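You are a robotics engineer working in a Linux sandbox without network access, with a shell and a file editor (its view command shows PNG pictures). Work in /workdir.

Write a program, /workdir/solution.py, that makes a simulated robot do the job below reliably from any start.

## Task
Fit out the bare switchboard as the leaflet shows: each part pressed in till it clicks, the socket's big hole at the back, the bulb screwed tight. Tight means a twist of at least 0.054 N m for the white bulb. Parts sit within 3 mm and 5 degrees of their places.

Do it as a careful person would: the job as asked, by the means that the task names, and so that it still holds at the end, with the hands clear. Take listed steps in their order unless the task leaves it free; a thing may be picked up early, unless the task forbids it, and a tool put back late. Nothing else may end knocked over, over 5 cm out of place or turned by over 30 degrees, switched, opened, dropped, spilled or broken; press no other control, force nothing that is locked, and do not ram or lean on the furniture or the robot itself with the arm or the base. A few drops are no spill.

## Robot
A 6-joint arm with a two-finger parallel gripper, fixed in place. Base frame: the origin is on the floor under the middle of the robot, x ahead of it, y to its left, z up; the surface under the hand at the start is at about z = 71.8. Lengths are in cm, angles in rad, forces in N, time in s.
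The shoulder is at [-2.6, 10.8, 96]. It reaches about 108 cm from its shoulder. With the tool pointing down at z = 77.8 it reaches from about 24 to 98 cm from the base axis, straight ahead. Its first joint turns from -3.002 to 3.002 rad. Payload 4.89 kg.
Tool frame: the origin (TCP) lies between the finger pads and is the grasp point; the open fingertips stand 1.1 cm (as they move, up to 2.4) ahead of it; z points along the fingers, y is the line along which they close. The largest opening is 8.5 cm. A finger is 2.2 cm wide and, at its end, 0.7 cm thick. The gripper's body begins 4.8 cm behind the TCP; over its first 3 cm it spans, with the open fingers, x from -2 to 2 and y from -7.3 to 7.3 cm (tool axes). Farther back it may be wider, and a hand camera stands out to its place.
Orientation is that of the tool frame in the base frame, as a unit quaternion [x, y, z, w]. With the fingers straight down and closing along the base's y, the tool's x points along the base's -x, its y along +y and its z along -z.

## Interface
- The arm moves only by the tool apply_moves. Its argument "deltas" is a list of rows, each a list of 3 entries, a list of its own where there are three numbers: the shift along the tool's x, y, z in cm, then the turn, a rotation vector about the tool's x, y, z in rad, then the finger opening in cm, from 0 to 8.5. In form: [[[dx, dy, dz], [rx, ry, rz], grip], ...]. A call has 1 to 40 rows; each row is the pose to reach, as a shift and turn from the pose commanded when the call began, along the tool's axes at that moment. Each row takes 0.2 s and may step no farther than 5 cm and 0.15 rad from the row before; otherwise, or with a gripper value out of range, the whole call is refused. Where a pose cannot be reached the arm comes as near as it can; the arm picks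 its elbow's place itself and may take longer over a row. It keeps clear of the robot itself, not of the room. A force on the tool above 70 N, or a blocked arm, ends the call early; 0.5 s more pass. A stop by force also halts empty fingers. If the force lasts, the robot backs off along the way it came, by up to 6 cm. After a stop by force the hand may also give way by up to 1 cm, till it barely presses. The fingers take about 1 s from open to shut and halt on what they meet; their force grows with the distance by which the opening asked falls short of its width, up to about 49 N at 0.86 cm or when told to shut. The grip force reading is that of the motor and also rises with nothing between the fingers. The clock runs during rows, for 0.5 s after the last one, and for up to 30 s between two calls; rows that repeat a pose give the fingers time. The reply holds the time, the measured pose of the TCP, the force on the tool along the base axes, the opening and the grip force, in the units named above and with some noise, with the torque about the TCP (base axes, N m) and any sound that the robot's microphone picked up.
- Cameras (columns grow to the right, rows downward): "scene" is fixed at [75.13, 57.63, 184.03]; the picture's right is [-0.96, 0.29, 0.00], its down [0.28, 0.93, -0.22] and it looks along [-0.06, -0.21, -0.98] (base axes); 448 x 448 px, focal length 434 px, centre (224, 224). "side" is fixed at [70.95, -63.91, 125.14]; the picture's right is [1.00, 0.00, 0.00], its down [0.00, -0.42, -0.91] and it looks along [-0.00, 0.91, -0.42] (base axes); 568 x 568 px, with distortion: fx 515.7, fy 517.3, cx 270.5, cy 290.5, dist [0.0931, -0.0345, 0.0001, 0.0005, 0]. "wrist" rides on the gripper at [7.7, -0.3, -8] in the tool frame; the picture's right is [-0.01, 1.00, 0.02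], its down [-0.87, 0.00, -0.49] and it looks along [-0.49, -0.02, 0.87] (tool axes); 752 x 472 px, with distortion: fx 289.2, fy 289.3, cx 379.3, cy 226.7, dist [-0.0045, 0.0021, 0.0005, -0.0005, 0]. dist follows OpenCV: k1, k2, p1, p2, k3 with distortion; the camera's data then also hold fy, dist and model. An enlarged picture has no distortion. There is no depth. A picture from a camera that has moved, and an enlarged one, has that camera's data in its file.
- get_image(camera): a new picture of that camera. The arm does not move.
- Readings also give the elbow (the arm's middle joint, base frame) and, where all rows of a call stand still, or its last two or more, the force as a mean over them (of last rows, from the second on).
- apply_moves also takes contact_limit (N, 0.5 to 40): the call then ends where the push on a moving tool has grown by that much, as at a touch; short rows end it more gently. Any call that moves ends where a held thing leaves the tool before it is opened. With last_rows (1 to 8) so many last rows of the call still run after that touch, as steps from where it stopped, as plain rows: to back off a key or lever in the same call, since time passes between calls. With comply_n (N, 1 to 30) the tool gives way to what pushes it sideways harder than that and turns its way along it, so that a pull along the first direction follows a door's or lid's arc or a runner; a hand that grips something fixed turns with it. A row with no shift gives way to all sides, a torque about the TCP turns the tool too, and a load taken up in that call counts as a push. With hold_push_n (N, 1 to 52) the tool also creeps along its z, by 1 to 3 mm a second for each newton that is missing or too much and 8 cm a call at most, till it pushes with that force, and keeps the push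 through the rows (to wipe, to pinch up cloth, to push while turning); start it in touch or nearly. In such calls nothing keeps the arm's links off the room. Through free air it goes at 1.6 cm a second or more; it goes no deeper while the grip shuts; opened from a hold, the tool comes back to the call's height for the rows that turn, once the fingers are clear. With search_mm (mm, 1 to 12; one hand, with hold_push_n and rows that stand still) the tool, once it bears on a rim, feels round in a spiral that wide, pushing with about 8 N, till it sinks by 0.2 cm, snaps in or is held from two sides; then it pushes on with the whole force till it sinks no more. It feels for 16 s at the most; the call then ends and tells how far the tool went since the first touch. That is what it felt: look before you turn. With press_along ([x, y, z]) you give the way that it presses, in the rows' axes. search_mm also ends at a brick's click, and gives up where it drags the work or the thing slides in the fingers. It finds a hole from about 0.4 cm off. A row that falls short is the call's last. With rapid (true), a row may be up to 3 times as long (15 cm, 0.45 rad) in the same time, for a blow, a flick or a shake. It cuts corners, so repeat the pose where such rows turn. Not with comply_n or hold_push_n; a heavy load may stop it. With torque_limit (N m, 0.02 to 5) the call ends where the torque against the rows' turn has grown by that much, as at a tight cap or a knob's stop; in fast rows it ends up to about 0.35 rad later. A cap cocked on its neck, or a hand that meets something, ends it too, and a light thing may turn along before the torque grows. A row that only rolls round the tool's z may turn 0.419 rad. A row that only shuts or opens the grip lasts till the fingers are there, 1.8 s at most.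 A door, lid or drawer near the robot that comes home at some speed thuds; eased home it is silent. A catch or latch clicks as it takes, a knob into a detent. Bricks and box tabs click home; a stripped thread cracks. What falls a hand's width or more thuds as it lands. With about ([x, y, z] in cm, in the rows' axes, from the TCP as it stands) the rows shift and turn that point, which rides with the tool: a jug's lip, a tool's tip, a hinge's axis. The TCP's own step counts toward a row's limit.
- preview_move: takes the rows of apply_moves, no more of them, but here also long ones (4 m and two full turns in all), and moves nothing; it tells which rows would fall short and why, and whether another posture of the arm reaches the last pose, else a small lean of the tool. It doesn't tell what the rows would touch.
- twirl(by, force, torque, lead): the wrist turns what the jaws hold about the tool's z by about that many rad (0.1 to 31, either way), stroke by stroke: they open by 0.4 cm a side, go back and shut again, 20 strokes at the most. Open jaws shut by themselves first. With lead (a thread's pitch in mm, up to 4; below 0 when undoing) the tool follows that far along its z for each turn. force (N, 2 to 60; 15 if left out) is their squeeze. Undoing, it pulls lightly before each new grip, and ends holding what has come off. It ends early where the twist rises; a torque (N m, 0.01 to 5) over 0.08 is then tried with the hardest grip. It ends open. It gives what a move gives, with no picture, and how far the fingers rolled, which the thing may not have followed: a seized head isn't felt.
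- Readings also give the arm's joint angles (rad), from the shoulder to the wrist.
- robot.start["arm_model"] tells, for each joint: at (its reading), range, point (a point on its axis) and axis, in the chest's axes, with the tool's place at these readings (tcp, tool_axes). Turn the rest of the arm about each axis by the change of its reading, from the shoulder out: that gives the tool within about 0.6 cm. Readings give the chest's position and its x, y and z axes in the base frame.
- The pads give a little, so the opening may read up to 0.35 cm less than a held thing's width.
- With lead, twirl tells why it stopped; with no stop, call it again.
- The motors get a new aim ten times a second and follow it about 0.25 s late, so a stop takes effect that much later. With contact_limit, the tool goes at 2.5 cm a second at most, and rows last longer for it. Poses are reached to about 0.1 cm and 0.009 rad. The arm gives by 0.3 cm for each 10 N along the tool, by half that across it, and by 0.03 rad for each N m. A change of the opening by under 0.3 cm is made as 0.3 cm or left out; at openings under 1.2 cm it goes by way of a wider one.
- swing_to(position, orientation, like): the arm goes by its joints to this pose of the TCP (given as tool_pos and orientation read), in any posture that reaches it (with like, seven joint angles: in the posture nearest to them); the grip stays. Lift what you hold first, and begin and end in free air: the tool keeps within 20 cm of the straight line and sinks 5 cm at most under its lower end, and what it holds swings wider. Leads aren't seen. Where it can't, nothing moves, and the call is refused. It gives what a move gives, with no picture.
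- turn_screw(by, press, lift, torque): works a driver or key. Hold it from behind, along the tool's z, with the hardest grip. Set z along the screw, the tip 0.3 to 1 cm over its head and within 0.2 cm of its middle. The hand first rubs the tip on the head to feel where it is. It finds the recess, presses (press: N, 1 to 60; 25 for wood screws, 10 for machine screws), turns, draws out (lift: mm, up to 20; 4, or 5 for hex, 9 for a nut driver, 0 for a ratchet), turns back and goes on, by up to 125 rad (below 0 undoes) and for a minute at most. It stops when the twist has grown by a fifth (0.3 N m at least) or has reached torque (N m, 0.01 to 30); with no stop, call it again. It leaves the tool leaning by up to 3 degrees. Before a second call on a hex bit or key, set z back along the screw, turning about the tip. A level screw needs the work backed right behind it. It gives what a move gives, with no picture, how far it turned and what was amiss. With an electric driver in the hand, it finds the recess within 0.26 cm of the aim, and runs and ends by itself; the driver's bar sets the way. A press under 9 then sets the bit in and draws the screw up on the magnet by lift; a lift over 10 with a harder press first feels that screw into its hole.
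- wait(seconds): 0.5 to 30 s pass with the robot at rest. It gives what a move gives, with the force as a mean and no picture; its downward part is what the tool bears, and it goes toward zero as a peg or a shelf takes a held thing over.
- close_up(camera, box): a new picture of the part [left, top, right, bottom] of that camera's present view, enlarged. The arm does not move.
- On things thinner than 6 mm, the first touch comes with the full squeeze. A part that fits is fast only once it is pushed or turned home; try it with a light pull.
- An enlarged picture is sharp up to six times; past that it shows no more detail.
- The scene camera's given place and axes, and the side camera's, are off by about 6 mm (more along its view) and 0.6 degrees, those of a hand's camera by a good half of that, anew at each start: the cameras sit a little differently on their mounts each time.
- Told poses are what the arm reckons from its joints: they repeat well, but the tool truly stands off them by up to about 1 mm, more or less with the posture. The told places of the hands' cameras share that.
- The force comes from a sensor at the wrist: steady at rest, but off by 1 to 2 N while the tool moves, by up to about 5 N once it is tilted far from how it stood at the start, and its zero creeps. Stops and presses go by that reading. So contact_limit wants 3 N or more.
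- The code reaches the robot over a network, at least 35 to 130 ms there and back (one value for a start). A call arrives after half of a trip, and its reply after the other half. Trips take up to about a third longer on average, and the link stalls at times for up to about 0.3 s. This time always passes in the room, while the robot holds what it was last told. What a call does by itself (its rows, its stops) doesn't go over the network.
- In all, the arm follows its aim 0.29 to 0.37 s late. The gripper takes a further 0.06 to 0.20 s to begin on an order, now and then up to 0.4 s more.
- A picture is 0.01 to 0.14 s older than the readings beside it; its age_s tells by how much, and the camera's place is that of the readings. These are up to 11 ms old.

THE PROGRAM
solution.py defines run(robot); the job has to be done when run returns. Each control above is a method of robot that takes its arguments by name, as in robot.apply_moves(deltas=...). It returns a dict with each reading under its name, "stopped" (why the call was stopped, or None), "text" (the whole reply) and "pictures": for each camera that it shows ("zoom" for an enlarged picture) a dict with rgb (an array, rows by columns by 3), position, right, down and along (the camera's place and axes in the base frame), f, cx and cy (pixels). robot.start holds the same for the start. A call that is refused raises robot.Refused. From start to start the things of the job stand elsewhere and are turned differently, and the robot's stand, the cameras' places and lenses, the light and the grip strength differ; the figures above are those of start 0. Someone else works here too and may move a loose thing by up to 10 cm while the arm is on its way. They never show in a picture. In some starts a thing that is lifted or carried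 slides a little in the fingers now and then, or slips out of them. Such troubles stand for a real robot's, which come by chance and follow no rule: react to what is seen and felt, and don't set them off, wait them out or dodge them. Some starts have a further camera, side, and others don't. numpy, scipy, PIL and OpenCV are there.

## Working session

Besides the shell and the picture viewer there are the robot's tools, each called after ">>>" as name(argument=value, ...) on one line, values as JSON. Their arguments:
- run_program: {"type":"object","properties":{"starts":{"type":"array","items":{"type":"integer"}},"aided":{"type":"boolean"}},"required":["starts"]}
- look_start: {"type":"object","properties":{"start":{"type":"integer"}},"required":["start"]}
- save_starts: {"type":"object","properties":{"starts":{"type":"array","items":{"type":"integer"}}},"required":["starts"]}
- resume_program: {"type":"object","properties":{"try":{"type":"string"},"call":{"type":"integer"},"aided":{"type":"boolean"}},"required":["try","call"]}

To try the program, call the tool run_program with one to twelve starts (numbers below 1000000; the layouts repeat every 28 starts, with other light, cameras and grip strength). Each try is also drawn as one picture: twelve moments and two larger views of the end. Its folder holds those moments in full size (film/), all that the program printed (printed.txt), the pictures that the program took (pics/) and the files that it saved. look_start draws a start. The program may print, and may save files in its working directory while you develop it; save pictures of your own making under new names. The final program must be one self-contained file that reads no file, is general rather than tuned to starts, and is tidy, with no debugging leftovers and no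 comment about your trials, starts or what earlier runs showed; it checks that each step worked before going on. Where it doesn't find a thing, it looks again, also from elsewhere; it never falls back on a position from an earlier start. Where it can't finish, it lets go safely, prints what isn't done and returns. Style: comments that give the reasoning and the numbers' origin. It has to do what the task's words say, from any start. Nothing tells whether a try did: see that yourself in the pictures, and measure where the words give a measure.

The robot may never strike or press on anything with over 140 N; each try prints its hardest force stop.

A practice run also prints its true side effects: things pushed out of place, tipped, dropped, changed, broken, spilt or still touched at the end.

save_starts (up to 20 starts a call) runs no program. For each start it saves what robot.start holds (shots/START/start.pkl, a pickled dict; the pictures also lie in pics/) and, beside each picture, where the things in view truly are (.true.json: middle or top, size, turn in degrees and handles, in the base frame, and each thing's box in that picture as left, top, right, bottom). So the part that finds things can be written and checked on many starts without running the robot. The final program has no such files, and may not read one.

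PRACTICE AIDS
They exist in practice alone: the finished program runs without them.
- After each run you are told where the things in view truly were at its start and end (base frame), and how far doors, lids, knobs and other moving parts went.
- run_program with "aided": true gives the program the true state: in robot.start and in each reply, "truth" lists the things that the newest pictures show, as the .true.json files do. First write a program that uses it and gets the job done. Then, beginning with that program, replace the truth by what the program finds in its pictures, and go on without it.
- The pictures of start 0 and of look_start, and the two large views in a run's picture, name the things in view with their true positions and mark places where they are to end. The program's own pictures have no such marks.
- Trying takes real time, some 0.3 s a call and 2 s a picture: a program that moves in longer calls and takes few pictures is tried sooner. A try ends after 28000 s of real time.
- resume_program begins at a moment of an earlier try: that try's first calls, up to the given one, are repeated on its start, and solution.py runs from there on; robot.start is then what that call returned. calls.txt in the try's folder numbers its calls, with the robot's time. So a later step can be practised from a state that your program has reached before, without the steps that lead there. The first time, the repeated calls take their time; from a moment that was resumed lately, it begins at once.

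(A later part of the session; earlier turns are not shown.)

```bash
cd /workdir && cat src/40_arm.py src/42_eyes.py src/45_ground.py src/50_bench.py
```

```text
# ------------------------------------------------------------------ the arm


class Arm:
    """Absolute moves on top of the robot's relative rows, and the kinematics of its elbow-up posture."""

    ROW_SHIFT, ROW_TURN = 4.5, 0.135  # a row may step 5 cm and 0.15 rad

    def __init__(self, robot):
        self.robot, self.state, self.opening = robot, robot.start, WIDE_OPEN
        self.aim, self.zero, self.clicks = self.pose, np.zeros(3), 0
        model = robot.start["arm_model"]
        point, axis = np.array(model["point"]), np.array(model["axis"])
        self.base = point[0] + robot.start["chest position"]
        self.limits = np.array(model["range"]) + [0.06, -0.06]
        self.limits[2] = 0  # the readings list a joint that this arm lacks
        self.upper, self.fore = (norm(np.cross(point[i + 1] - point[i], axis[1])) for i in (2, 3))
        self.aside = (point[5] - point[0]) @ axis[1]
        self.wrist = abs((point[6] - point[5]) @ axis[5])
        self.hand = (model["tcp"] - point[5]) @ axis[6]

    @property
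    def pose(self):
        return pose(Rotation.from_quat(self.state["orientation"]).as_matrix(), self.state["tool_pos"])

    @property
    def width(self):
        return self.state["grip_width"]

    @property
    def force(self):
        return np.array(self.state.get("mean force", self.state["contact_force"])) - self.zero

    def tare(self):
        """The force's zero creeps, and changes with the tool's tilt; call this at rest in free air."""
        self.zero = self.zero + self.force

    def joints(self, T, strict=True, least_bend=0.3):
        """The joint angles for a tool pose; None if it is out of reach, unless the nearest ones are asked for.
        An elbow bent by less than 0.3 rad gains under 1 cm of reach, and follows poorly."""
        wrist = T[:3, 3] - self.hand * T[:3, 2] - self.base
        pan = heading(wrist) - np.arcsin(min(1, self.aside / norm(wrist[:2])))
        out, side = np.array([np.cos(pan), np.sin(pan), 0]), np.array([-np.sin(pan), np.cos(pan), 0])
        link = unit(np.cross(T[:3, 2], side))
        far, up = (wrist - self.wrist * link) @ out, (wrist - self.wrist * link)[2]
        bend = np.arccos(np.clip((far ** 2 + up ** 2 - self.upper ** 2 - self.fore ** 2) / (2 * self.upper * self.fore), -1, 1))
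        lift = np.arctan2(far, up) - np.arctan2(self.fore * np.sin(bend), self.upper + self.fore * np.cos(bend))
        q = np.array([pan, lift, 0, bend, lift + bend + np.arctan2(link[2], link @ out),
                      np.arccos(np.clip(T[:3, 2] @ side, -1, 1)), np.arctan2(link @ T[:3, 1], -link @ T[:3, 0])])
        within = (q >= self.limits[:, 0]).all() and (q <= self.limits[:, 1]).all()
        # With the hand near the wrist's own axis, small turns of the tool need large ones of the joints.
        return q if not strict or (within and bend > least_bend and np.sin(q[5]) > 0.45) else None

    def orientation(self, q):
        out, side = np.array([np.cos(q[0]), np.sin(q[0]), 0]), np.array([-np.sin(q[0]), np.cos(q[0]), 0])
        rise = q[4] - q[1] - q[3]
        link = np.cos(rise) * out + np.sin(rise) * Z
        z = np.cross(side, link) * np.sin(q[5]) + side * np.cos(q[5])
        return np.column_stack([-link, np.cross(link, z), z]) @ turn(Z * q[6])

    def links(self, T):
        """Points along the axes of the wrist and the forearm, which are all within 6 cm of their axes."""
        q = self.joints(T, strict=False)
        out, side = np.array([np.cos(q[0]), np.sin(q[0]), 0]), np.array([-np.sin(q[0]), np.cos(q[0]), 0])
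        third = T[:3, 3] - self.hand * T[:3, 2]
        second = third - self.wrist * unit(np.cross(T[:3, 2], side))
        first = second - self.aside * side
        elbow = self.base + self.upper * (np.sin(q[1]) * out + np.cos(q[1]) * Z)
        return np.vstack([np.linspace(a, b, n) for a, b, n in ((third, second, 3), (second, first, 4), (first, elbow, 8))])

    def line(self, A, B, step=ROW_SHIFT):
        """Rows from A to B: the TCP goes straight, and the tool turns the way that its joints allow."""
        qa, qb = self.joints(A, strict=False), self.joints(B, strict=False)
        turns = [self.orientation(q) for q in np.linspace(qa, qb, 9)]
        angle = 8 * max(norm(turn_vector(a.T @ b)) for a, b in zip(turns, turns[1:]))
        n = int(max(norm(B[:3, 3] - A[:3, 3]) / step, angle / self.ROW_TURN)) + 1
        return [pose(self.orientation(qa + (qb - qa) * t), A[:3, 3] + (B - A)[:3, 3] * t) for t in np.arange(1, n) / n] + [B]

    def call(self, name, **arguments):
        self.state = getattr(self.robot, name)(**arguments)
        self.aim = self.pose
        sounds = " ".join(line for line in self.state["text"].splitlines() if line.startswith("heard"))
        self.clicks += "snap" in sounds or "click" in sounds
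        if sounds: note("   ", sounds, self.state["time"])  # DEV
        return self.state

    def follow(self, poses, **options):
        """Go through the poses. Returns why the robot stopped, or None."""
        for i in range(0, len(poses), 22):  # 22 rows turn by less than pi, so their rotation vectors stay smooth
            start, goal = self.aim, poses[i:i + 22][-1]
            steps = [inverse(start) @ T for T in poses[i:i + 22]]
            rows = [[T[:3, 3].round(4).tolist(), turn_vector(T).round(5).tolist(), self.opening] for T in steps]
            if self.call("apply_moves", deltas=rows, **options)["stopped"] or "hold_push_n" in options:
                break
            # Rows count from the pose last commanded, which is not told. Unloaded, the tool stays within a
            # millimetre of it, so the measured pose slowly corrects the one reckoned here.
            off = np.r_[turn_vector(self.pose @ inverse(goal)), (self.pose - goal)[:3, 3]]
            share = 0 if norm(self.force) > 4 else 1 if norm(off[3:]) > 0.25 or norm(off[:3]) > 0.025 else 0.2
            self.aim = shifted(turned(goal, share * off[:3], goal[:3, 3]), share * off[3:])
        return self.state["stopped"]

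    def move(self, T, step=ROW_SHIFT, **options):
        return self.follow(self.line(self.aim, T, step), **options)

    def stay(self, rows=2, **options):
        return self.follow([self.aim] * rows, **options)

    def jaws(self, opening):
        self.opening = float(np.clip(opening, 0, WIDE_OPEN))
        self.stay()

    def rise(self, height, step=2.0):
        """Go straight up; at full stretch, come a little nearer to the robot on the way."""
        inward = unit((self.base - self.aim[:3, 3]) * [1, 1, 0])
        goals = [shifted(self.aim, height * Z + back * inward) for back in (0, 0.3, 0.6, 1.2, 2.5)]
        return self.move(next((T for T in goals if self.joints(T, least_bend=0.15) is not None), goals[-1]), step)

    def push(self, force, rows=5, **options):
        """Press straight down, whichever way the tool leans."""
        if tilt(self.aim) < np.pi - 0.05:
            options["press_along"] = (-self.aim[2, :3]).round(4).tolist()
        return self.stay(rows, hold_push_n=force, **options)

    def ease(self):
        """Take the load off after a push: the arm is wound up by 1 cm for each 20 N."""
        for _ in range(5):
            if abs(self.force[2]) < 2.5:
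                break
            self.follow([shifted(self.aim, Z * self.force[2] / 24)] * 3)
        self.aim = self.pose


# ------------------------------------------------------------------ the cameras


class Eyes:
    """Takes pictures as Views. mount is how the hand camera truly sits, against its told place."""

    def __init__(self, robot, arm):
        self.robot, self.arm, self.mount = robot, arm, np.eye(4)
        self.lens = robot.get_image(camera="wrist")["pictures"]["wrist"]
        self.bracket = inverse(arm.pose) @ camera_pose(self.lens)
        # The clear field lies between the picture's top edge and the fingertips; angles are from the tool's z.
        place, along = self.bracket[:3, 3], self.bracket[:3, 2]
        top = np.arctan2(-along[0], along[2]) - np.arctan(self.lens["cy"] / self.lens["f"])
        tips = np.arctan2(place[0] - PAD_WIDTH / 2, tip_reach(WIDE_OPEN) - place[2])
        self.field_middle, self.field_half = (tips + top) / 2, (tips - top) / 2

    def scene(self):
        return View(self.robot.get_image(camera="scene")["pictures"]["scene"])

    def wide(self):
        return self.from_hand(self.robot.get_image(camera="wrist")["pictures"]["wrist"])

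    def zoom(self, point, radius):
        """An enlarged picture that shows radius above and below the point, and 1.6 times that to the sides."""
        lens, local = self.lens, apply(inverse(self.arm.pose @ self.bracket @ self.mount), point)
        size, depth = np.array(lens["rgb"].shape[1::-1]), max(local[2], 3)
        half = size * np.clip(radius * lens["f"] / depth / size[1], 1 / 12, 1 / 2)
        middle = np.clip([lens["cx"], lens["cy"]] + lens["f"] * local[:2] / depth, half, size - half)
        corners = [int(edge) for edge in (*(middle - half), *(middle + half))]
        return self.from_hand(self.robot.close_up(camera="wrist", box=corners)["pictures"]["zoom"])

    def from_hand(self, picture):
        view = View(picture, self.mount)
        for low, high in hand_boxes(np.clip(self.arm.width, 0, WIDE_OPEN))[:12]:
            view.cover(apply(self.tool(view), grid(*zip(low - 0.08, high + 0.08))))
        return view

    def tool(self, view):
        """The tool's pose when a view was taken, finer than the rounded readings tell it."""
        return view.told @ inverse(self.bracket)

    def vantage(self, point, distance, yaw, lean=0.0, side=0.0):
        """The tool pose that has a point in the clear field, side rad off its middle, with the tool leaning out."""
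        R = turn(Z * yaw) @ DOWN @ turn(-Y * lean)
        sight = unit(np.array([-np.tan(self.field_middle), np.tan(side), 1]))
        return pose(R, point - R @ (sight * distance + self.bracket[:3, 3]))


# ------------------------------------------------------------------ what is in the way


class Ground:
    """The height of everything on the table, as a map. What is clear of it can also be reached from above."""

    CELL, HALF = 0.15, 480

    def __init__(self, middle, solids, known):
        """solids are the corners of convex things; known are points round the part of the counter that was seen."""
        self.origin = middle[:2] - self.HALF * self.CELL
        outside = np.ones((2 * self.HALF,) * 2, np.uint8)
        cv2.fillConvexPoly(outside, cv2.convexHull(self.cells(known, clip=False).astype(np.int32)), 0)
        # Behind the work stand jars and a stove, which are not mapped: the ground there is taken to rise steeply.
        beyond = cv2.distanceTransform(outside, cv2.DIST_L2, 3) * self.CELL
        self.exact = (middle[2] + np.clip(2.5 * (beyond - 3), 0, 12.5)).astype(np.float32)
        for corners in solids:
            self.add(corners)
        self.tight = cv2.dilate(self.exact, np.ones((3, 3)))  # grown sideways by 1.5 mm
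        self.wide = cv2.dilate(self.exact, cv2.getStructuringElement(cv2.MORPH_ELLIPSE, (11, 11)))  # by 7.5 mm
        self.roomy = cv2.dilate(self.wide, np.ones((19, 19)))  # by over 2 cm, as fast moves cut corners

    def cells(self, points, clip=True):
        cells = np.rint((points[..., :2] - self.origin) / self.CELL).astype(int)
        return np.clip(cells, 0, 2 * self.HALF - 1) if clip else cells

    def add(self, corners):
        planes = np.unique(ConvexHull(corners).equations.round(5), axis=0)
        (x0, y0), (x1, y1) = self.cells(corners).min(0), self.cells(corners).max(0) + 1
        flat = np.dstack(np.meshgrid(np.arange(x0, x1), np.arange(y0, y1))) * self.CELL + self.origin
        up = planes[:, 2] >= 0
        bound = -(flat @ planes[:, :2].T + planes[:, 3]) / np.where(up, np.maximum(planes[:, 2], 1e-7), planes[:, 2])
        top, bottom = bound[..., up].min(2), bound[..., ~up].max(2)
        window = self.exact[y0:y1, x0:x1]
        window[...] = np.where(top >= bottom, np.maximum(window, top), window)

    def level(self, points):
        return points[..., 2] - self.gaps(points, self.exact)

    def gaps(self, points, heights):
        cells = self.cells(points)
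        return points[..., 2] - heights[cells[..., 1], cells[..., 0]]

    def hand_gap(self, T, opening):
        """How far the hand could sink before it comes too near to something; the fingers may come nearer."""
        fingers, rest = hand_points(round(opening, 1))
        return min(self.gaps(apply(T, fingers), self.tight).min() - 0.1, self.gaps(apply(T, rest), self.wide).min() - 0.5)

    def arm_gap(self, links):
        skin = links[:, None] + 6 * unit(grid((-1, 0, 1), (-1, 0, 1), (-1, 0)))
        return self.gaps(skin, self.wide).min()


# ------------------------------------------------------------------ the workplace


class Trouble(Exception):
    """A step did not work as planned."""


class Lost(Trouble):
    """A thing was sought everywhere, in vain."""


class Bench:
    """What is known of the workplace, how it is found out, and how to get about in it."""

    def __init__(self, robot):
        self.arm = Arm(robot)
        self.eyes = Eyes(robot, self.arm)
        self.table, self.scale = ROUGH_TABLE, 1.0
        self.board = self.tray = self.leaflet = None
        self.loose, self.clutter = [], []  # Parts lying about; places of things that are no parts, such as eggshells
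        self.fitted = []  # Parts, posed in the board's frame
        self.held = None  # a Part, posed in the tool frame

    # ---- the map

    def on_board(self, place):
        return apply(self.board, np.multiply(place, self.scale))

    def bearing(self, point):
        return heading(point - self.arm.base)

    def inward(self, point):
        return unit((self.arm.base - point) * [1, 1, 0])

    def board_solids(self):
        return [self.on_board(corners) for _, corners in BOARD_SOLIDS] + [
            apply(self.board @ part.pose, corners) for part in self.fitted for corners in part.shape.solids]

    def tray_solids(self):
        return [] if self.tray is None else [apply(self.tray, corners * self.scale) for _, corners in TRAY_SOLIDS]

    def ground(self, without=None, with_board=True):
        solids = self.leaflet + self.tray_solids() + (self.board_solids() if with_board else [])
        solids += [rod(1.6, -1.8, 1.3, n=8) + place for place in self.clutter]
        solids += [apply(part.pose, corners) for part in self.loose if part is not without for corners in part.shape.solids]
        known = [circle(45, 0) + self.arm.base, self.on_board(oblong(34, 22, 0))] + self.tray_solids()
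        known += [circle(5, 0) + part.middle for part in self.loose]
        middle = self.board[:3, 3] + 20 * self.inward(self.board[:3, 3])
        return Ground(np.r_[middle[:2], self.table], solids, np.vstack(known))

    # ---- getting about

    def room(self, ground, T, heights=None):
        """The height to spare under the hand, its load and the arm; by default with a wide berth to the sides."""
        points = np.vstack(hand_points(round(float(np.clip(self.arm.width, 0, WIDE_OPEN)), 1)))[::3]
        if self.held:
            points = np.vstack([points, apply(self.held.pose, self.held.shape.corners)])
        heights = ground.roomy if heights is None else heights
        return min(ground.gaps(apply(T, points), heights).min(), ground.arm_gap(self.arm.links(T)))

    def route(self, goal):
        """Rows to the goal: straight if that is clear, else up, across and down, as low as will do."""
        arm, ground, start = self.arm, self.ground(), self.arm.aim

        def clear(rows):
            return all(arm.joints(T, least_bend=0.15) is not None and self.room(ground, T) > 1.5 for T in rows)

        def passable(T):
            return arm.joints(T, least_bend=0.15) is not None and self.room(ground, T, ground.tight) > 0

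        rows = arm.line(start, goal)
        if clear([start] + rows):
            return rows
        for lift, back in sorted(itertools.product((0, 2, 4, 7, 11, 16, 24), (0, 2, 6, 14, 25)), key=sum):
            level = max(start[2, 3], goal[2, 3]) + lift
            a, b = (shifted(T, Z * (level - T[2, 3]) + back * self.inward(T[:3, 3])) for T in (start, goal))
            up, across, down = arm.line(start, a, 2.5), arm.line(a, b), arm.line(b, goal, 2)
            if clear([a] + across) and all(passable(T) for T in up + down[:-1]):
                return up + across + down
        raise Trouble("no clear way there")

    def travel(self, goal):
        stopped = self.arm.follow(self.route(goal) + [goal] * 2)
        if stopped:
            raise Trouble(f"stopped on the way: {stopped}")
        self.arm.tare()

    def go_to_any(self, poses):
        ground = self.ground()
        for T in poses:
            if self.arm.joints(T) is not None and self.room(ground, T) > 2:
                return self.travel(T)
        raise Trouble("no place to look from")

    def look(self, point, radius, side=0.0, yaw=0.0):
        """Move to where the point is in clear view, and take its picture."""
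        distance = max(20, radius / np.tan(self.eyes.field_half))
        self.go_to_any(self.eyes.vantage(point, distance + more, self.bearing(point) + yaw, lean, side)
                       for more in (0, 6, 14) for lean in (0.1, 0.25, 0.4, 0.6))
        return self.zoom(point, radius)

    def zoom(self, point, radius):
        view = self.eyes.zoom(point, radius)
        for corners in self.held.shape.solids if self.held else ():
            view.cover(apply(self.eyes.tool(view) @ self.held.pose, rounded(corners, 0.08)))
        return view

    # ---- finding the large things

    def look_round(self):
        """Find the board and the leaflet from afar, measure board and camera from near, then find the tray."""
        start = self.arm.pose[:3, 3]
        for swing in (0, 0.5, -0.6):  # the arm may hide the board from the scene camera
            if swing:
                self.stand_back(self.bearing(start) + swing)
            scene = self.eyes.scene()
            share, self.board, self.scale = find_board(scene, scene.on_level(scene.centre, self.table + BOARD_HEIGHT), 50, SIZES)
            if share > 0.62:
                break
        front, leaflet = self.locate_leaflet()
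        for _ in range(4):
            if self.calibrate():
                break
        else:
            raise Trouble("the switchboard was not found")
        front.pose = front.told @ self.eyes.mount
        self.place_leaflet(front, leaflet, 6)
        self.locate_tray()

    def stand_back(self, bearing):
        """Look out over the counter from its front edge, higher than anything on it."""
        R = turn(Z * bearing)
        goal = pose(R @ DOWN @ turn(-Y * 0.55), np.r_[(self.arm.base + 52 * R[:, 0])[:2], self.table + 35])
        self.arm.follow(self.arm.line(self.arm.aim, goal) + [goal])

    def beside_board(self, swing):
        """The point on the table that lies so many rad round the robot from the board."""
        return self.arm.base + turn(Z * swing) @ (np.r_[self.board[:2, 3], self.table] - self.arm.base)

    def locate_leaflet(self):
        """The leaflet is the one tall thing near the work. Returns a view of it, and its place."""
        for swing in (-0.4, 0.4, -0.7, -0.15):
            self.stand_back(self.bearing(self.beside_board(swing)))
            view = self.eyes.wide()
            place = self.place_leaflet(view, self.beside_board(swing), 30)
            if place is not None:
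                return view, place
        raise Trouble("the leaflet was not found")

    def place_leaflet(self, view, near, radius):
        share, T, scale = find_leaflet([view], np.r_[near[:2], self.table], radius)
        note("leaflet", share, T[:3, 3], heading(T[:, 0]), scale)
        if share < 0.52:
            return None
        self.leaflet = [apply(T, corners * scale) for corners in (LEAFLET_BULK, LEAFLET_FOOT)]
        return T[:3, 3]

    def calibrate(self):
        """Measure the board's pose and size and the camera's mount from five views with the wrist turned
        different ways. False if they disagree, as when the board was moved meanwhile."""
        self.eyes.mount = np.eye(4)
        views, found = [self.look(self.board[:3, 3], 16)], []
        share, board, scale = find_board(views[0], np.r_[self.board[:2, 3], self.table + BOARD_HEIGHT], 16, SIZES)
        note("board", share, board[:3, 3], scale)
        if share < 0.5:
            return False
        # One view can't tell size from distance, so the table's rough height settles both for now.
        eye = views[0].eye
        farther = (eye[2] - self.table) / (eye[2] - board[2, 3] + BOARD_HEIGHT * scale)
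        middle, scale = eye + (board[:3, 3] - eye) * farther, round(scale * farther, 3)
        self.board, self.scale = levelled(pose(board[:3, :3], middle)), scale
        for yaw in (None, 0.3, 1.9, -1.3, -2.6):
            if yaw is not None:
                self.go_to_any(self.eyes.vantage(middle + back * self.inward(middle), distance, self.bearing(middle) + yaw)
                               for distance in (19, 24, 30) for back in (0, 3, 6, 9, 13, 18))
                views.append(self.eyes.zoom(middle, 12))
            T = fit_pose(board_shape(scale), self.board, views[-1:], (1.5, 1, 0.6, 0.3, 0.15), slack=(0.02, 0.02, 0.1, 2, 2, 1))
            found.append(Edges(board_shape(scale), T, views[-1], 0.2))

        def unpack(x):
            return shifted(turned(self.board, Z * x[0], middle), x[1:4]), pose(turn(x[4:7]), x[7:10]), 1 + x[10]

        def misfit(x, spread):
            T, mount, growth = unpack(x)
            errors = np.concatenate([e.errors(T, e.view.told @ mount, growth) for e in found]) / spread
            weights = np.concatenate([20 * e.strength * e.length / max(100, e.length.sum()) for e in found])
            # The mount is told to be off by about 0.35 cm and 0.007 rad.
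            return np.r_[np.sign(errors) * np.sqrt(weights * np.log1p(errors ** 2)), x[4:7] / 0.007, x[7:10] / 0.35]

        x = np.zeros(11)
        for spread in (0.5, 0.1, 0.02):
            x = least_squares(misfit, x, args=(spread,)).x
        board, mount, growth = unpack(x)
        agreed = [(abs(e.errors(board, e.view.told @ mount, growth)) < 0.1) @ e.length / max(40, e.length.sum()) for e in found]
        note("calibration", x, np.array(agreed))
        if min(agreed) < 0.5:
            return False
        self.board, self.scale = board, round(scale * growth, 4)
        self.table = board[2, 3] - BOARD_HEIGHT * self.scale
        # With the tool always down, the views can't tell the camera's height on it from the board's: a touch can.
        error = self.feel_board()
        note("touch", error)
        if abs(error) > 1.3:
            return False
        self.board, self.table = shifted(board, Z * error), self.table + error
        self.eyes.mount = shifted(mount, -error * self.eyes.bracket[2, :3])
        return edge_share(board_shape(self.scale), self.board, [self.look(middle, 10)], 0.1) > 0.6

    def feel_board(self):
        """How much higher than thought the board's top is, felt with shut fingers between its rows of holes."""
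        arm, spot = self.arm, self.on_board((-1, -0.5, 0))
        yaw = self.bearing(spot) + wrap(2 * (heading(self.board[:, 0]) - self.bearing(spot) - np.pi / 2)) / 2
        arm.opening = 0.0
        leans = [turn(Z * yaw) @ DOWN @ turn(-Y * lean) for lean in (0, 0.15, 0.3, 0.5)]
        self.go_to_any(pose(R, spot + height * Z - tip_reach(0) * R[:, 2]) for height in (3, 5) for R in leans)
        arm.stay(3)
        arm.move(shifted(arm.aim, Z * (spot[2] + 1.2 + tip_reach(0) - arm.aim[2, 3])), 0.5, contact_limit=4)
        arm.move(shifted(arm.aim, -2.8 * Z), 0.15, contact_limit=4)
        tips = apply(arm.pose, oblong(PAD_WIDTH, 1, tip_reach(0)))[:, 2].min()
        arm.move(shifted(arm.pose, 5 * Z + self.inward(spot)), 2)
        arm.jaws(WIDE_OPEN)
        return tips - spot[2]

    def locate_tray(self):
        """Seek the tray on either side of the board, and confirm it in a view of its own."""
        for swing in (0.4, -0.4, 0.7, 0.0):
            tray = pose(place=self.beside_board(swing) + 6 * self.inward(self.beside_board(swing)))
            for shown, radius in ((20, 24), (15, 8)):
                view = self.look(tray[:3, 3], shown)
                view.cover(self.on_board(box(26.6, 16.6, -3.6, 0)))
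                share, tray = find_tray(view, np.r_[tray[:2, 3], self.table], radius, self.scale)
                note("tray", share, tray[:3, 3], heading(tray[:, 0]))
            if share > 0.5:
                self.tray = levelled(tray, self.table)
                return
        raise Trouble("the tray with the parts was not found")

    def check_board(self, view):
        """The board's pose as this view shows it, or None if it is no longer where it was."""
        share, seen = fit_board(view, self.board, self.scale, self.fitted, (0.6, 0.3, 0.15, 0.08))
        note("    board", share, (seen - self.board)[:3, 3])
        if share < 0.55 or abs(seen[2, 3] - self.board[2, 3]) > 0.4 or tilt(seen) > 0.03:
            return None
        self.board = levelled(seen, self.board[2, 3])
        return seen

    def locate_board(self):
        """Make sure of the board's place from above; someone may have moved it."""
        for shown, side in ((13, 0), (13, 0.3), (20, -0.3), (13, 0), (13, 0.3)):
            view = self.look(self.board[:3, 3], shown, side)
            if self.check_board(view) is not None:
                return
            share, seen, _ = find_board(view, self.board[:3, 3], shown + 3, [self.scale], self.fitted)
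            note("    board sought", share, seen[:3, 3])
            if share > 0.45:
                self.board = levelled(seen, self.board[2, 3])
        raise Trouble("the switchboard was not found again")

    # ---- finding the parts

    def wanted(self):
        return [name for name, _ in STEPS[len(self.fitted):]]

    def inspect(self, point, radius, lost=None):
        """Look at a spot from the left and the right, and bring the map of it up to date. Returns the parts seen."""
        views = [self.look(point, radius, side) for side in (0.35, -0.35)]
        support = Ground(np.r_[point[:2], self.table], self.tray_solids() + self.board_solids(), circle(200, 0))
        sockets = np.vstack([apply(self.tray, RACK_HOLES * self.scale), self.on_board([seat for _, seat in STEPS])])
        others = [(board_shape(self.scale), self.board), (Shape(TRAY_SOLIDS, (), self.scale, 3), shifted(self.tray, -0.1 * Z))]
        others += [(part.shape, self.board @ part.pose) for part in self.fitted]
        spotter = Spotter(views, support, sockets, others, self.scale)

        def covered(place):
            return norm((place - point)[:2]) < 1.6 * radius - 1 and spotter.shows(place, 2.5)

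        kept = [part for part in self.loose if not covered(part.middle)]
        known = kept + [part.at(self.board @ part.pose) for part in self.fitted]
        spotter.others += obstacles(kept)
        found, strange = spotter.parts(sorted(set(self.wanted())), point, 1.6 * radius,
                                       [part for part in self.loose if covered(part.middle)], known, lost)
        self.loose = found + [part for part in kept if all(other.distance(part.middle) > 0 for other in found)]
        self.clutter = strange + [place for place in self.clutter if not covered(place)
                                  and all(part.distance(place) > 1 for part in found)]
        note("    seen", [(p.name, round(float(p.score), 2), round(np.degrees(tilt(p.pose)))) for p in found], len(strange))
        return found

    def search(self, middle, enough, lost=None, spots=14):
        """Inspect spots ever farther round middle, till enough is found. The spots overlap by a part's size."""
        inward = self.inward(middle)
        offsets = grid((0, 1, -1, 2, -2), (0, 1, -1, 2, -2)) @ [19 * np.cross(Z, inward), 12 * inward]
        for offset in sorted(offsets, key=norm)[:spots]:
            spot = np.r_[(middle + offset)[:2], self.table + 2]
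            if not enough() and 40 < norm((spot - self.arm.base)[:2]) < 108:
                self.inspect(spot, 11, lost)

    def survey(self):
        def all_seen():
            seen = [part.name for part in self.loose]
            return all(seen.count(name) >= self.wanted().count(name) for name in self.wanted())
        self.search(self.tray[:3, 3], all_seen, spots=9)

    def find(self, name, last_seen):
        """A part of this name, freshly measured from near. If it is not where it was, seek it round there."""
        def candidates(parts):
            return sorted((part for part in parts if part.name == name), key=lambda part: norm(part.middle - last_seen))

        for sweep in range(4):
            for _ in range(3):
                for part in candidates(self.loose)[:1]:
                    seen = candidates(self.inspect(part.middle, 7))
                    if seen and norm(seen[0].middle - part.middle) < 6:
                        return seen[0]
                    self.loose, last_seen = [other for other in self.loose if other is not part], part.middle
            if sweep < 3:
                print(f"Looking for the {name}.")
                self.locate_board()
                if sweep:
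                    self.locate_tray()
                    self.loose = []
                self.search((last_seen, self.tray[:3, 3], self.board[:3, 3])[sweep], lambda: candidates(self.loose), name)
        raise Lost(f"the {name} is nowhere to be seen")
```

```bash
cd /workdir && cat src/60_plan.py src/70_job.py
```

```text
# ------------------------------------------------------------------ choosing grasps


Grasp = collections.namedtuple("Grasp", "pose width cost family")  # the tool's pose in the part's frame
Target = collections.namedtuple("Target", "pose cost slack")  # a pose for the part; how far short of it will do
Plan = collections.namedtuple("Plan", "cost grasp opening target")


@functools.lru_cache(None)
def grasps(name, scale):
    """All ways to grip a part: each pair of faces, pitched about the closing axis, at many places on the pads.
    A grasp costs less the more of the faces it covers. Those of one family differ only by a turn of a round part."""
    kind, shape, found = KINDS[name], part_shape(name, scale), []
    for rank, (axis, width, middle, size) in enumerate(kind["grips"]):
        width, y = width * scale, Y if axis is None else axis
        up = X if y is Z else Z
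        square = np.column_stack([np.cross(up, y), y, -up])
        face = grid(np.linspace(-0.5, 0.5, 21), [0], np.linspace(-0.5, 0.5, 21)) * [size[0], 0, size[1]] * scale
        hand = np.vstack(hand_points(round(width + 0.2, 1)))
        hand = hand[norm(hand, axis=1) < 8]
        spins = np.radians(range(0, 360, 15)) if kind["folds"] == 0 else [0]
        for pitch, aside, depth in grid(np.radians(range(-180, 180, 12)), (0, 0.4, -0.4, 0.7, -0.7), (0.2, 0.3, 0.4, 0.6, 0.8, 1.1)):
            pads = face @ turn(Y * pitch) + [aside, 0, -depth]  # the faces, from the middle of the fingertips
            inside = np.minimum(PAD_WIDTH / 2 - abs(pads[:, 0]), -pads[:, 2])
            if inside.max() < 0.45:
                continue
            held = face[inside > 0]
            cost = (1 - min(1, norm(np.ptp(held, axis=0) * [0.4, 0, 1]) / 1.4) + 0.6 * abs(held[:, 0].mean())
                    + 2 * max(0, 0.95 - inside.max()) + 0.3 * abs(aside) + 0.15 * rank)
            for flip in (0,) if axis is None else (0, np.pi):
                T = pose(square @ turn(Z * flip) @ turn(Y * pitch), middle * scale) @ pose(place=(-aside, 0, depth - tip_reach(width)))
                if shape.distance(apply(T, hand)).min() > 0.03:
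                    family = len(found)
                    found += [Grasp(pose(turn(Z * spin)) @ T, width, cost, family) for spin in spins]
    return found


def lean(T):
    """How far a tool pose is from pointing straight down."""
    return np.arccos(np.clip(-T[..., 2, 2], -1, 1))


class Planner:
    """Weighs grasps and targets against the arm's reach and the things in the way."""

    MOST_LEAN = 1.4

    def __init__(self, arm, ground):
        self.arm, self.ground = arm, ground

    def strain(self, T):
        """The cost of a posture; infinite unless the arm can also come down to it from 4 cm above."""
        q = self.arm.joints(T)
        if q is None or self.arm.joints(shifted(T, 4 * Z), least_bend=0.2) is None or self.ground.arm_gap(self.arm.links(T)) < 0:
            return np.inf
        return 0.08 * q[6] ** 2 + 8 * max(0, abs(q[6]) - 2.75) + 2 * max(0, 0.5 - q[3])

    def pick(self, T, width):
        """(cost, opening) for gripping with the tool at T: the wider the fingers can open, the better."""
        if self.ground.hand_gap(T, width) >= 0:
            for cost, more in ((0, 1.6), (0.25, 1.0), (1.0, 0.5)):
                if all(self.ground.hand_gap(T, width + share * more) >= 0 for share in (1, 0.5)):
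                    return cost + self.strain(T), width + max(0.4, 0.75 * more)
        return np.inf, None

    def place(self, hold, width, targets, lean_cost, worst=np.inf):
        """The (cost, target) that suits best for a part gripped with the tool at hold in its frame."""
        best = worst, None
        tools = np.array([target.pose for target in targets]) @ hold
        least = np.where(lean(tools) < self.MOST_LEAN, [target.cost for target in targets] + lean_cost * lean(tools), np.inf)
        for i in np.argsort(least):
            if least[i] >= best[0]:
                break
            short = -min(self.ground.hand_gap(tools[i], width + more) for more in (0, 0.7))
            if short <= targets[i].slack:
                cost = least[i] + self.strain(tools[i]) + (0.9 + short if short > 0 else 0)
                best = min(best, (cost, targets[i]), key=lambda item: item[0])
        return best if best[1] else (np.inf, None)

    def plan(self, part, targets, lean_cost, worst=12.0):
        """The best Plan to bring a part to one of the targets, or None. The likeliest grasps are weighed first."""
        options, best, placings = grasps(part.name, part.scale), None, {}
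        holds = np.array([grasp.pose for grasp in options])
        tools = part.pose @ holds
        first = np.where(lean(tools) < self.MOST_LEAN, [grasp.cost for grasp in options] + lean(tools) * (0.5 + lean(tools)), np.inf)
        leans = np.arccos(np.clip(-holds[:, :3, 2] @ np.array([target.pose[2, :3] for target in targets]).T, -1, 1))
        then = np.where(leans < self.MOST_LEAN, [target.cost for target in targets] + lean_cost * leans, np.inf).min(1)
        for i in np.argsort(first + then):
            if first[i] + then[i] >= worst - 0.05:
                break
            grasp = options[i]
            cost, opening = self.pick(tools[i], grasp.width)
            if first[i] + cost + then[i] < worst:
                if grasp.family not in placings:
                    placings[grasp.family] = self.place(grasp.pose, grasp.width, targets, lean_cost, worst - first[i])
                cost += first[i] + placings[grasp.family][0]
                if cost < worst:
                    worst, best = cost, Plan(cost, grasp, opening, placings[grasp.family][1])
        return best


# ------------------------------------------------------------------ the job


class Job(Bench):
    """The handling of the parts."""

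    PUSHES = (20, 30, 40, 52)  # push fits take 5 to 45 N; the push is raised only till the click
    TWIST = 0.075  # N m: well over the 0.054 asked for, and under the 0.08 from which twirl grips its hardest
    THREAD = 0.45  # how far over its seat the bulb meets the thread
    SEAT_LEAN, REST_LEAN = 3.5, 1.0  # cost for each rad that the tool leans when it fits a part, or sets it down

    def __init__(self, robot):
        super().__init__(robot)
        self.held_width, self.last_seen = 0.0, None
        self.slid = np.zeros(3)  # how far the robot itself has moved the board

    # ---- where parts go

    def seats(self, part):
        """The Targets at which the part looks the same in its seat. Pushed 6 mm in, it stays there by itself."""
        turns = part.kind["folds"] or 24
        home = self.board @ pose(place=np.multiply(STEPS[len(self.fitted)][1], self.scale))
        slack = 0 if part.name == "bulb" else part.kind["depth"] * self.scale - 0.6
        return [Target(home @ pose(turn(Z * 2 * np.pi * i / turns)), 0, slack) for i in range(turns)]

    def nearest_seat(self, part):
        seat = min((target.pose for target in self.seats(part)), key=lambda T: norm(T[:3, 0] - part.pose[:3, 0]))
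        if part.kind["folds"] == 0:
            return pose(turn_onto(part.pose[:3, 2], Z) @ part.pose[:3, :3], seat[:3, 3])
        return seat

    def rests(self, part, ground):
        """Targets on the freest spots of the tray: standing, or else lying with the foot away from the robot."""
        spots = apply(self.tray, grid(np.arange(-12, 12.1, 1.5), np.arange(-8, 8.1, 1.5), [TRAY_TOP]) * self.scale)
        radii = np.arange(0, 6.1, 0.5)
        rings = np.array([circle(radius, 0) for radius in radii])
        free = np.cumprod((ground.gaps(spots[:, None, None] + rings, ground.tight) > -0.1).all(2), 1).sum(1) * 0.5 - 0.5
        worth = free - 0.1 * np.maximum(0, norm((spots - self.arm.base)[:, :2], axis=1) - 62)
        chosen = []
        for i in np.argsort(-worth):
            if free[i] > 0.8 * part.shape.radius and len(chosen) < 4 and all(norm(spots[i] - spots[j]) > 5 for j in chosen):
                chosen.append(i)
        targets = []
        for i, up, yaw in itertools.product(chosen, [Z, X] + [-X, Y, -Y] * (part.kind["folds"] > 0), np.radians(range(0, 360, 20))):
            R = turn(Z * yaw) @ turn_onto(up, Z)
            T = pose(R, spots[i] - np.r_[(R @ part.shape.middle)[:2], (part.shape.corners @ R[2]).min()])
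            lying = 0 if up is Z else 5 - 2 * R[:, 2] @ self.inward(spots[i])
            targets.append(Target(T, 0.8 + lying + 0.2 * (worth.max() - worth[i]), 0))
        if not targets:
            raise Trouble("there is no free spot on the tray")
        return targets

    def squared(self, part):
        """Turn a round part's frame about its axis so that its y is level, which gives level grasps."""
        if part.kind["folds"] == 0:
            z = part.pose[:3, 2]
            y = unit(np.cross(z, Z if abs(z[2]) < 0.99 else self.board[:3, 0]))
            part.pose = pose(np.column_stack([np.cross(y, z), y, z]), part.pose[:3, 3])
        return part

    # ---- gripping and letting go

    def holding(self):
        return self.held and abs(self.arm.width - self.held_width) < 0.45 and self.arm.state["grasp_force"] > 4

    def require_hold(self):
        if not self.holding():
            raise Trouble(f"the {self.held.name} is not, or no longer, rightly in the fingers")

    def pick(self, part, plan):
        arm, grasp = self.arm, plan.grasp
        arm.opening = WIDE_OPEN
        self.travel(shifted(part.pose @ grasp.pose, 4 * Z))
        # Someone may have moved it while the arm was on its way.
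        others = obstacles(other for other in self.loose if other is not part) + [(board_shape(self.scale), self.board)]
        seen = part.refit([self.zoom(part.middle, 4.5)], (0.3, 0.15, 0.1), others, slack=(0.01, 0.01, 0.03, 0.15, 0.15, 0.02))
        note("    last look", seen.score, seen.middle - part.middle)
        if seen.score < 0.35:
            raise Trouble(f"the {part.name} is no longer where it was")
        T = seen.pose @ grasp.pose
        arm.opening = plan.opening
        arm.follow([shifted(T, 4 * Z)] * 3)
        if arm.move(T, 0.5, contact_limit=5) and arm.pose[2, 3] - T[2, 3] > 0.2:
            raise Trouble(f"the hand met something over the {part.name}")
        # The glass gets a light grip of about 20 N; all else the hardest, so that it doesn't slide when pressed in.
        arm.jaws(grasp.width - 0.35 if part.name == "bulb" else 0)
        self.held, self.held_width = seen.at(inverse(arm.pose) @ seen.pose), grasp.width
        self.held.pose = pose(grasp.pose[:3, :3].T, inverse(grasp.pose)[:3, 3] + (inverse(arm.pose) @ T)[:3, 3] * [1, 0, 1])
        note("    grip", grasp.width, arm.width, arm.state["grasp_force"], arm.force)
        if not self.holding():
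            self.held = None
            arm.jaws(plan.opening)
            raise Trouble(f"the fingers did not close on the {part.name} as they should")
        self.loose.remove(part)
        arm.rise(1.6, 0.5)
        arm.rise(2.4, 1.0)
        self.require_hold()

    def measure_held(self):
        """See how the part sits in the fingers. It can slide along the pads and turn about the closing axis."""
        self.require_hold()
        view = self.eyes.zoom(apply(self.arm.pose, self.held.middle), self.held.shape.radius + 0.8)
        tool = self.eyes.tool(view)

        def fit(x=0.0, z=0.0, pitch=0.0):
            guess = tool @ shifted(turned(self.held.pose, Y * pitch, 1.6 * Z), (x, 0, z))
            return self.held.at(guess).refit([view], (0.4, 0.25, 0.15, 0.08, 0.05),
                                             slack=(0.02, 0.15, 0.02, 0.3, 0.1, 0.3), axes=tool[:3, :3])

        best = fit()
        if best.score < 0.6:
            other = ranked([fit(*start) for start in grid((-0.6, 0, 0.6), (-0.6, 0, 0.6), (-0.35, 0, 0.35))])[0]
            best = other if other.score > best.score + 0.08 else best
        note("    held", best.score, apply(inverse(tool), best.middle) - self.held.middle, turn_vector(inverse(tool) @ best.pose @ inverse(self.held.pose)))
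        if best.score > 0.25:
            self.held = best.at(inverse(tool) @ best.pose)

    def let_go(self):
        """Open just enough, and rise. The part is noted as lying where the hand left it."""
        arm, part = self.arm, self.held.at(self.arm.pose @ self.held.pose)
        arm.ease()
        arm.jaws(arm.width + 0.7)
        self.held, self.last_seen = None, part.middle
        self.loose.append(part)
        arm.rise(2, 0.7)
        arm.rise(3)
        return part

    def set_down(self):
        """Put the held part on the tray, upright if this grip allows, so that it can be gripped anew."""
        self.measure_held()
        ground, hold = self.ground(), inverse(self.held.pose)
        _, target = Planner(self.arm, ground).place(hold, self.held_width, self.rests(self.held, ground), self.REST_LEAN)
        if target is None:
            raise Trouble(f"there is no way to set the {self.held.name} down")
        self.travel(shifted(target.pose @ hold, 4 * Z))
        self.measure_held()
        self.arm.move(shifted(target.pose @ inverse(self.held.pose), 0.6 * Z), 0.5, contact_limit=5)
        if not self.arm.state["stopped"]:
            self.arm.move(shifted(self.arm.aim, -1.4 * Z), 0.12, contact_limit=3.5)
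        note("    set down", (inverse(target.pose) @ self.arm.pose @ self.held.pose)[:3, 3], np.degrees(tilt(target.pose)), np.degrees(lean(self.arm.pose)))
        self.let_go()

    # ---- fitting

    def push_home(self, height):
        """Push ever harder till the click. height() tells how far the part still stands over its seat."""
        clicks = self.arm.clicks
        for force in self.PUSHES:
            self.arm.push(force)
            note("    push", force, height(), self.arm.force, self.arm.state["stopped"])
            if self.arm.clicks > clicks:
                break
        self.arm.ease()

    def insert(self):
        """Bring the held part into its seat, and press it home if the fingers have room to follow it."""
        arm, name, depth = self.arm, self.held.name, self.held.kind["depth"] * self.scale
        self.measure_held()
        ground = self.ground()
        _, target = Planner(arm, ground).place(inverse(self.held.pose), self.held_width, self.seats(self.held), self.SEAT_LEAN)
        if target is None:
            return self.set_down()
        seat = inverse(self.board) @ target.pose
        self.travel(shifted(target.pose @ inverse(self.held.pose), 4 * Z))

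        def aim():
            """Part and board are measured from one posture, so the errors of the arm and the mount cancel."""
            self.measure_held()
            board = self.check_board(self.zoom(arm.pose[:3, 3], 15))
            if board is None:
                raise Trouble("the switchboard is no longer where it was")
            return levelled(board) @ seat @ inverse(self.held.pose)

        def height():
            return arm.pose[2, 3] - home[2, 3]

        for _ in range(3):
            home = aim()
            if arm.move(shifted(home, (depth + 0.3) * Z), 0.5, contact_limit=5):
                raise Trouble(f"the {name} met something on its way to the seat")
            arm.stay()
            arm.tare()
            arm.move(shifted(home, (arm.aim - arm.pose)[:3, 3] * [0.5, 0.5, 0]), 0.2, contact_limit=5)
            self.require_hold()
            note("    touch", height(), (arm.pose - home)[:2, 3], np.degrees(lean(home)))
            if height() > depth - 0.3:  # on the rim, or only binding: a plain push tells which
                arm.push(9)
                note("    light push", height())
            if height() > depth - 0.3:
                arm.push(10, search_mm=3)
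                note("    search", height(), (arm.pose - home)[:2, 3], arm.state["stopped"])
            if height() < depth - 0.3:
                break
            arm.ease()
            arm.rise(1.5, 0.7)
            arm.stay()
        else:
            raise Trouble(f"the {name} does not enter its seat")
        short = -ground.hand_gap(home, self.held_width)
        if name == "bulb":
            if height() > self.THREAD + 0.25:
                arm.push(6)
        elif short < 0.1:
            self.push_home(height)
        else:
            arm.push(12)
        return self.let_go()

    def over_seat(self, part, z, opening, axis=None, leans=(0,), sweep=(0,)):
        """Go over a part that stands in its seat. Returns the tool pose with the fingertips at z of the seated part."""
        planner, seat = Planner(self.arm, self.ground(part)), self.nearest_seat(part)
        yaws = np.radians(range(0, 360, 15)) if axis is None else heading(axis) + np.array([-0.5, 0.5]) * np.pi
        tools = [seat @ pose(turn(Z * yaw) @ DOWN @ turn(Y * angle), z * Z) @ pose(place=-tip_reach(opening) * Z)
                 for yaw in yaws for angle in leans]

        def cost(T):
            blocked = sum(planner.ground.hand_gap(T @ pose(turn(Z * roll)), opening) < 0 for roll in sweep)
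            return planner.strain(T) + 3 * lean(T) + 10 * blocked

        T = min(tools, key=cost)
        if cost(T) >= 10 * (len(sweep) // 2 + 1):
            raise Trouble(f"the hand can't get at the {part.name} in its seat")
        on_board = inverse(self.board) @ T
        self.arm.opening = opening
        self.travel(shifted(T, 4 * Z))
        self.arm.stay()
        board = self.check_board(self.zoom(T[:3, 3], 15))
        if board is None:
            raise Trouble("the switchboard is no longer where it was")
        return levelled(board) @ on_board

    def press(self, part):
        """Press a part that stands in its seat home with the fingertips."""
        arm, (axis, opening, z) = self.arm, part.kind["press"]
        home = self.over_seat(part, z * self.scale, opening * self.scale, axis, leans=(0, 0.15, -0.15))
        arm.move(shifted(home, 2 * Z), 0.5, contact_limit=5)
        arm.move(home, 0.25, contact_limit=5)
        self.push_home(lambda: arm.pose[2, 3] - home[2, 3])
        arm.rise(4)
        arm.jaws(5)

    def screw(self, part):
        """Screw in the bulb that stands in its holder. True once it stays put against the twist asked for."""
        arm, (_, width, middle, _) = self.arm, part.kind["grips"][0]
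        opening = width * self.scale + 1.8
        home = self.over_seat(part, (middle[2] - 1.1) * self.scale, opening, sweep=np.arange(-2, 2.1, 0.5))
        if arm.move(shifted(home, self.THREAD * Z), 0.5, contact_limit=5):
            raise Trouble("the hand met something over the bulb")
        tight = False
        for _ in range(6):
            reply = arm.call("twirl", by=10, force=20, torque=self.TWIST, lead=2.5)
            note("    twirl", reply["stopped"], reply["fingers rolled"], (arm.pose - home)[:3, 3])
            tight = "torque asked" in (reply["stopped"] or "") and reply["fingers rolled"] < 0.4
            if tight:
                break
        arm.jaws(opening)
        arm.rise(5.5, 1.0)
        return tight

    def seated(self, part):
        """Whether two fresh views show the part in its seat, to within 2 mm and 3 degrees."""
        seat = inverse(self.board) @ self.nearest_seat(part)
        self.arm.opening = WIDE_OPEN
        views = [self.look(part.middle, 7, side) for side in (0.35, -0.35)]
        if self.check_board(views[1]) is None:
            self.locate_board()
            views = [self.look(apply(self.board @ seat, part.shape.middle), 7, side) for side in (0.35, -0.35)]
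        others = [(board_shape(self.scale), self.board)] + [(other.shape, self.board @ other.pose) for other in self.fitted]
        seen = ranked([part.at(shifted(self.board @ seat, up * Z)).refit(views, (0.3, 0.15, 0.1), others, slack=(0.01, 0.01, 0.05, 1, 1, 1))
                       for up in (0, 0.4, 0.8)])[0]
        off = inverse(self.board @ seat) @ seen.pose
        note("    seated", seen.score, off[:3, 3], turn_vector(off))
        part.pose = seen.pose
        return seen.score > 0.4 and norm(apply(off, part.shape.middle) - part.shape.middle) < 0.22 and tilt(off) < 0.05

    # ---- moving the board

    def slide_board(self, way):
        """Slide the board by the wall between two empty front holes, or else by a part fitted there."""
        arm, planner = self.arm, Planner(self.arm, self.ground())
        if len(self.fitted) < 6:
            width = 3.46 * self.scale
            tools = [self.board @ pose(turn(Z * yaw) @ DOWN @ turn(Y * angle), np.multiply((-2.35, -4, -1.1), self.scale))
                     @ pose(place=-tip_reach(width) * Z) for yaw in (np.pi / 2, -np.pi / 2) for angle in (0, 0.2, -0.2, 0.4, -0.4)]
            handles = [(2 * lean(T), T, width) for T in tools]
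        else:
            part = self.fitted[5:7][-1]
            tools = [(self.board @ part.pose @ grasp.pose, grasp) for grasp in grasps(part.name, self.scale) if lean(grasp.pose) < 0.7]
            handles = [(2 * lean(T) + grasp.cost, T, grasp.width) for T, grasp in tools if planner.ground.hand_gap(T, grasp.width + 0.8) > 0.1]
        cost, T, width = min(((cost + planner.strain(T) + planner.strain(shifted(T, way)), T, width) for cost, T, width in handles),
                             key=lambda item: item[0], default=(np.inf, None, 0))
        if cost == np.inf:
            raise Trouble("the switchboard can't be gripped")
        handle, before = inverse(self.board) @ T, self.board[:3, 3]
        arm.opening = width + 0.8
        self.travel(shifted(T, 4 * Z))
        if self.check_board(self.zoom(T[:3, 3], 15)) is None:
            raise Trouble("the switchboard is no longer where it was")
        if arm.move(self.board @ handle, 0.5, contact_limit=5):
            raise Trouble("the hand met something over the switchboard")
        arm.jaws(0)
        start = arm.pose[:3, 3]
        arm.move(shifted(arm.aim, way), 0.4, contact_limit=25)
        note("    slid", way, arm.pose[:3, 3] - start, arm.force, arm.state["stopped"])
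        arm.follow([shifted(arm.aim, (arm.pose - arm.aim)[:3, 3])] * 2)  # let the arm unwind before the fingers open
        moved = (arm.pose[:3, 3] - start) * [1, 1, 0]
        self.board, self.slid = shifted(self.board, moved), self.slid + moved
        arm.jaws(width + 0.8)
        arm.rise(5, 1.0)
        self.locate_board()

    def bring_within_reach(self):
        """The bulb can only be screwed from straight above. If a seat is too far for that, draw the board nearer
        by the shortest way that brushes nothing."""
        tops = self.on_board([(x, y, 12.5 if name == "bulb" else 8) for name, (x, y, _) in STEPS[len(self.fitted):]])

        def within(way, bend):
            return all(self.arm.joints(pose(DOWN, top + way), least_bend=bend) is not None for top in tops)

        if within(0, 0.25):
            return
        ground, ways = self.ground(with_board=False), []
        rim = self.on_board([point for point, _, _ in along_outline(oblong(26.6, 16.6, 0.2 - BOARD_HEIGHT), 0.5)])
        for angle in np.radians(range(-50, 51, 10)):
            direction = turn(Z * angle) @ self.inward(self.board[:3, 3])
            way = next((direction * far for far in np.arange(1, 22, 0.5) if within(direction * far, 0.38)), None)
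            if way is not None:
                brushed = sum((ground.gaps(rim + way * share, ground.tight) < 0).sum() for share in (0.33, 0.67, 1))
                ways.append((norm(way) + 0.3 * brushed, way))
        if not ways:
            raise Trouble("the switchboard is out of reach")
        self.slide_board(min(ways, key=lambda item: item[0])[1])

    # ---- the steps

    def make_room(self, part):
        """No grasp is free: set the nearest neighbour aside that can be gripped."""
        for other in sorted(self.loose, key=lambda other: norm(other.middle - part.middle))[1:4]:
            ground = self.ground(self.squared(other))
            targets = [target for target in self.rests(other, ground) if norm(target.pose[:3, 3] - part.middle) > 9]
            plan = Planner(self.arm, ground).plan(other, targets, self.REST_LEAN) if targets else None
            if plan and norm(other.middle - part.middle) < 9:
                self.pick(other, plan)
                self.clutter.append(other.middle)  # so that it isn't put back there
                self.set_down()
                self.last_seen = part.middle
                return
        raise Trouble(f"there is no way to grip the {part.name}")

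    def choose(self, part):
        """(Plan, whether it leads straight to the seat). A part that lies awkwardly is first stood up on the tray."""
        ground = self.ground(self.squared(part))
        planner = Planner(self.arm, ground)
        # The bulb's cap finds the wide bore at any lean of the tool, and the bulb doesn't stand safely by itself.
        direct = planner.plan(part, self.seats(part), self.REST_LEAN if part.name == "bulb" else self.SEAT_LEAN)
        if direct and (tilt(part.pose) < 0.6 or part.name == "bulb"):
            return direct, True
        rests = [target for target in self.rests(part, ground) if part.name != "bulb" or tilt(target.pose) > 1]
        detour = planner.plan(part, rests, self.REST_LEAN, direct.cost if direct else 14)
        return (detour, False) if detour else (direct, True)

    def advance(self, name):
        """Take the next part one move nearer to being fitted. True once it is."""
        clicks = self.arm.clicks
        if self.held:
            part = self.insert() if self.held.name == name else self.set_down()
        else:
            self.bring_within_reach()
            self.arm.opening = WIDE_OPEN
            part = self.find(name, self.last_seen)
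            self.last_seen, off = part.middle, inverse(self.nearest_seat(part)) @ part.pose
            if norm(off[:2, 3]) > 0.4 or off[2, 3] > part.kind["depth"] * self.scale - 0.15 or norm(turn_vector(off)) > 0.2:
                plan, direct = self.choose(part)
                if plan is None and self.clutter:  # what isn't a part may be a mere stain; the hand feels its way
                    self.clutter = []
                    plan, direct = self.choose(part)
                if plan is None:
                    return self.make_room(part)
                note("    plan", direct, plan.cost, np.degrees([lean(part.pose @ plan.grasp.pose), lean(plan.target.pose @ plan.grasp.pose)]), plan.grasp.width, plan.opening)
                self.pick(part, plan)
                part = self.insert() if direct else self.set_down()
        if part is None:
            return False
        fast = self.screw(part) if name == "bulb" else True
        if name != "bulb" and self.arm.clicks == clicks:
            self.press(part)
        if not (self.seated(part) and fast):
            raise Trouble(f"the {name} is not home yet")
        self.loose.remove(part)
        self.fitted.append(part.at(inverse(self.board) @ self.nearest_seat(part)))
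        return True

    def recover(self, keep):
        """Get clear after a mishap and take stock. A part still in the fingers is kept there or set down."""
        arm = self.arm
        arm.stay()
        if self.held and (arm.width < 0.6 or arm.state["grasp_force"] < 4):
            print(f"The {self.held.name} has slipped out of the fingers.")
            self.held, self.last_seen = None, arm.pose[:3, 3]
        if abs(arm.force[2]) > 8:
            arm.ease()
        arm.rise(max(0.5, self.table + 16 - arm.pose[2, 3]), 1.5)
        self.locate_board()
        if self.held and not (keep and self.holding()):
            self.held_width = arm.width
            self.set_down()

    def fit_next(self):
        name, troubles = self.wanted()[0], 0
        self.last_seen = self.tray[:3, 3]
        note("==", name, self.arm.state["time"], time.process_time())
        mishap = False
        for _ in range(14):
            try:
                if mishap:
                    self.recover(keep=troubles % 3 > 0)
                mishap = False
                if self.advance(name):
                    return
            except Lost:
                raise
            except (Trouble, self.arm.robot.Refused) as trouble:
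                print(f"Trying again: {trouble}.")
                mishap, troubles = True, troubles + 1
        raise Trouble(f"the {name} could not be fitted")

    def put_board_back(self):
        for share in (1, 0.8, 0.6):
            try:
                if norm(self.slid) > 2.5:
                    self.slide_board(-share * self.slid)
            except Trouble as trouble:
                print(f"Trying again: {trouble}.")
                self.recover(keep=False)

    def leave(self):
        """End with empty fingers, well over the work."""
        if self.held:
            self.recover(keep=False)
        self.put_board_back()
        self.arm.rise(max(0.5, self.table + 25 - self.arm.pose[2, 3]))


def run(robot):
    job = Job(robot)
    try:
        job.look_round()
        job.survey()
        while job.wanted():
            job.fit_next()
    except (Trouble, robot.Refused) as trouble:
        print(f"Giving up: {trouble}.")
    try:
        job.leave()
    except (Trouble, robot.Refused) as trouble:
        print(f"Could not tidy up: {trouble}.")
    print("Not fitted: " + ", ".join(job.wanted()) + "." if job.wanted() else "All parts are fitted, and the bulb is tight.")
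```

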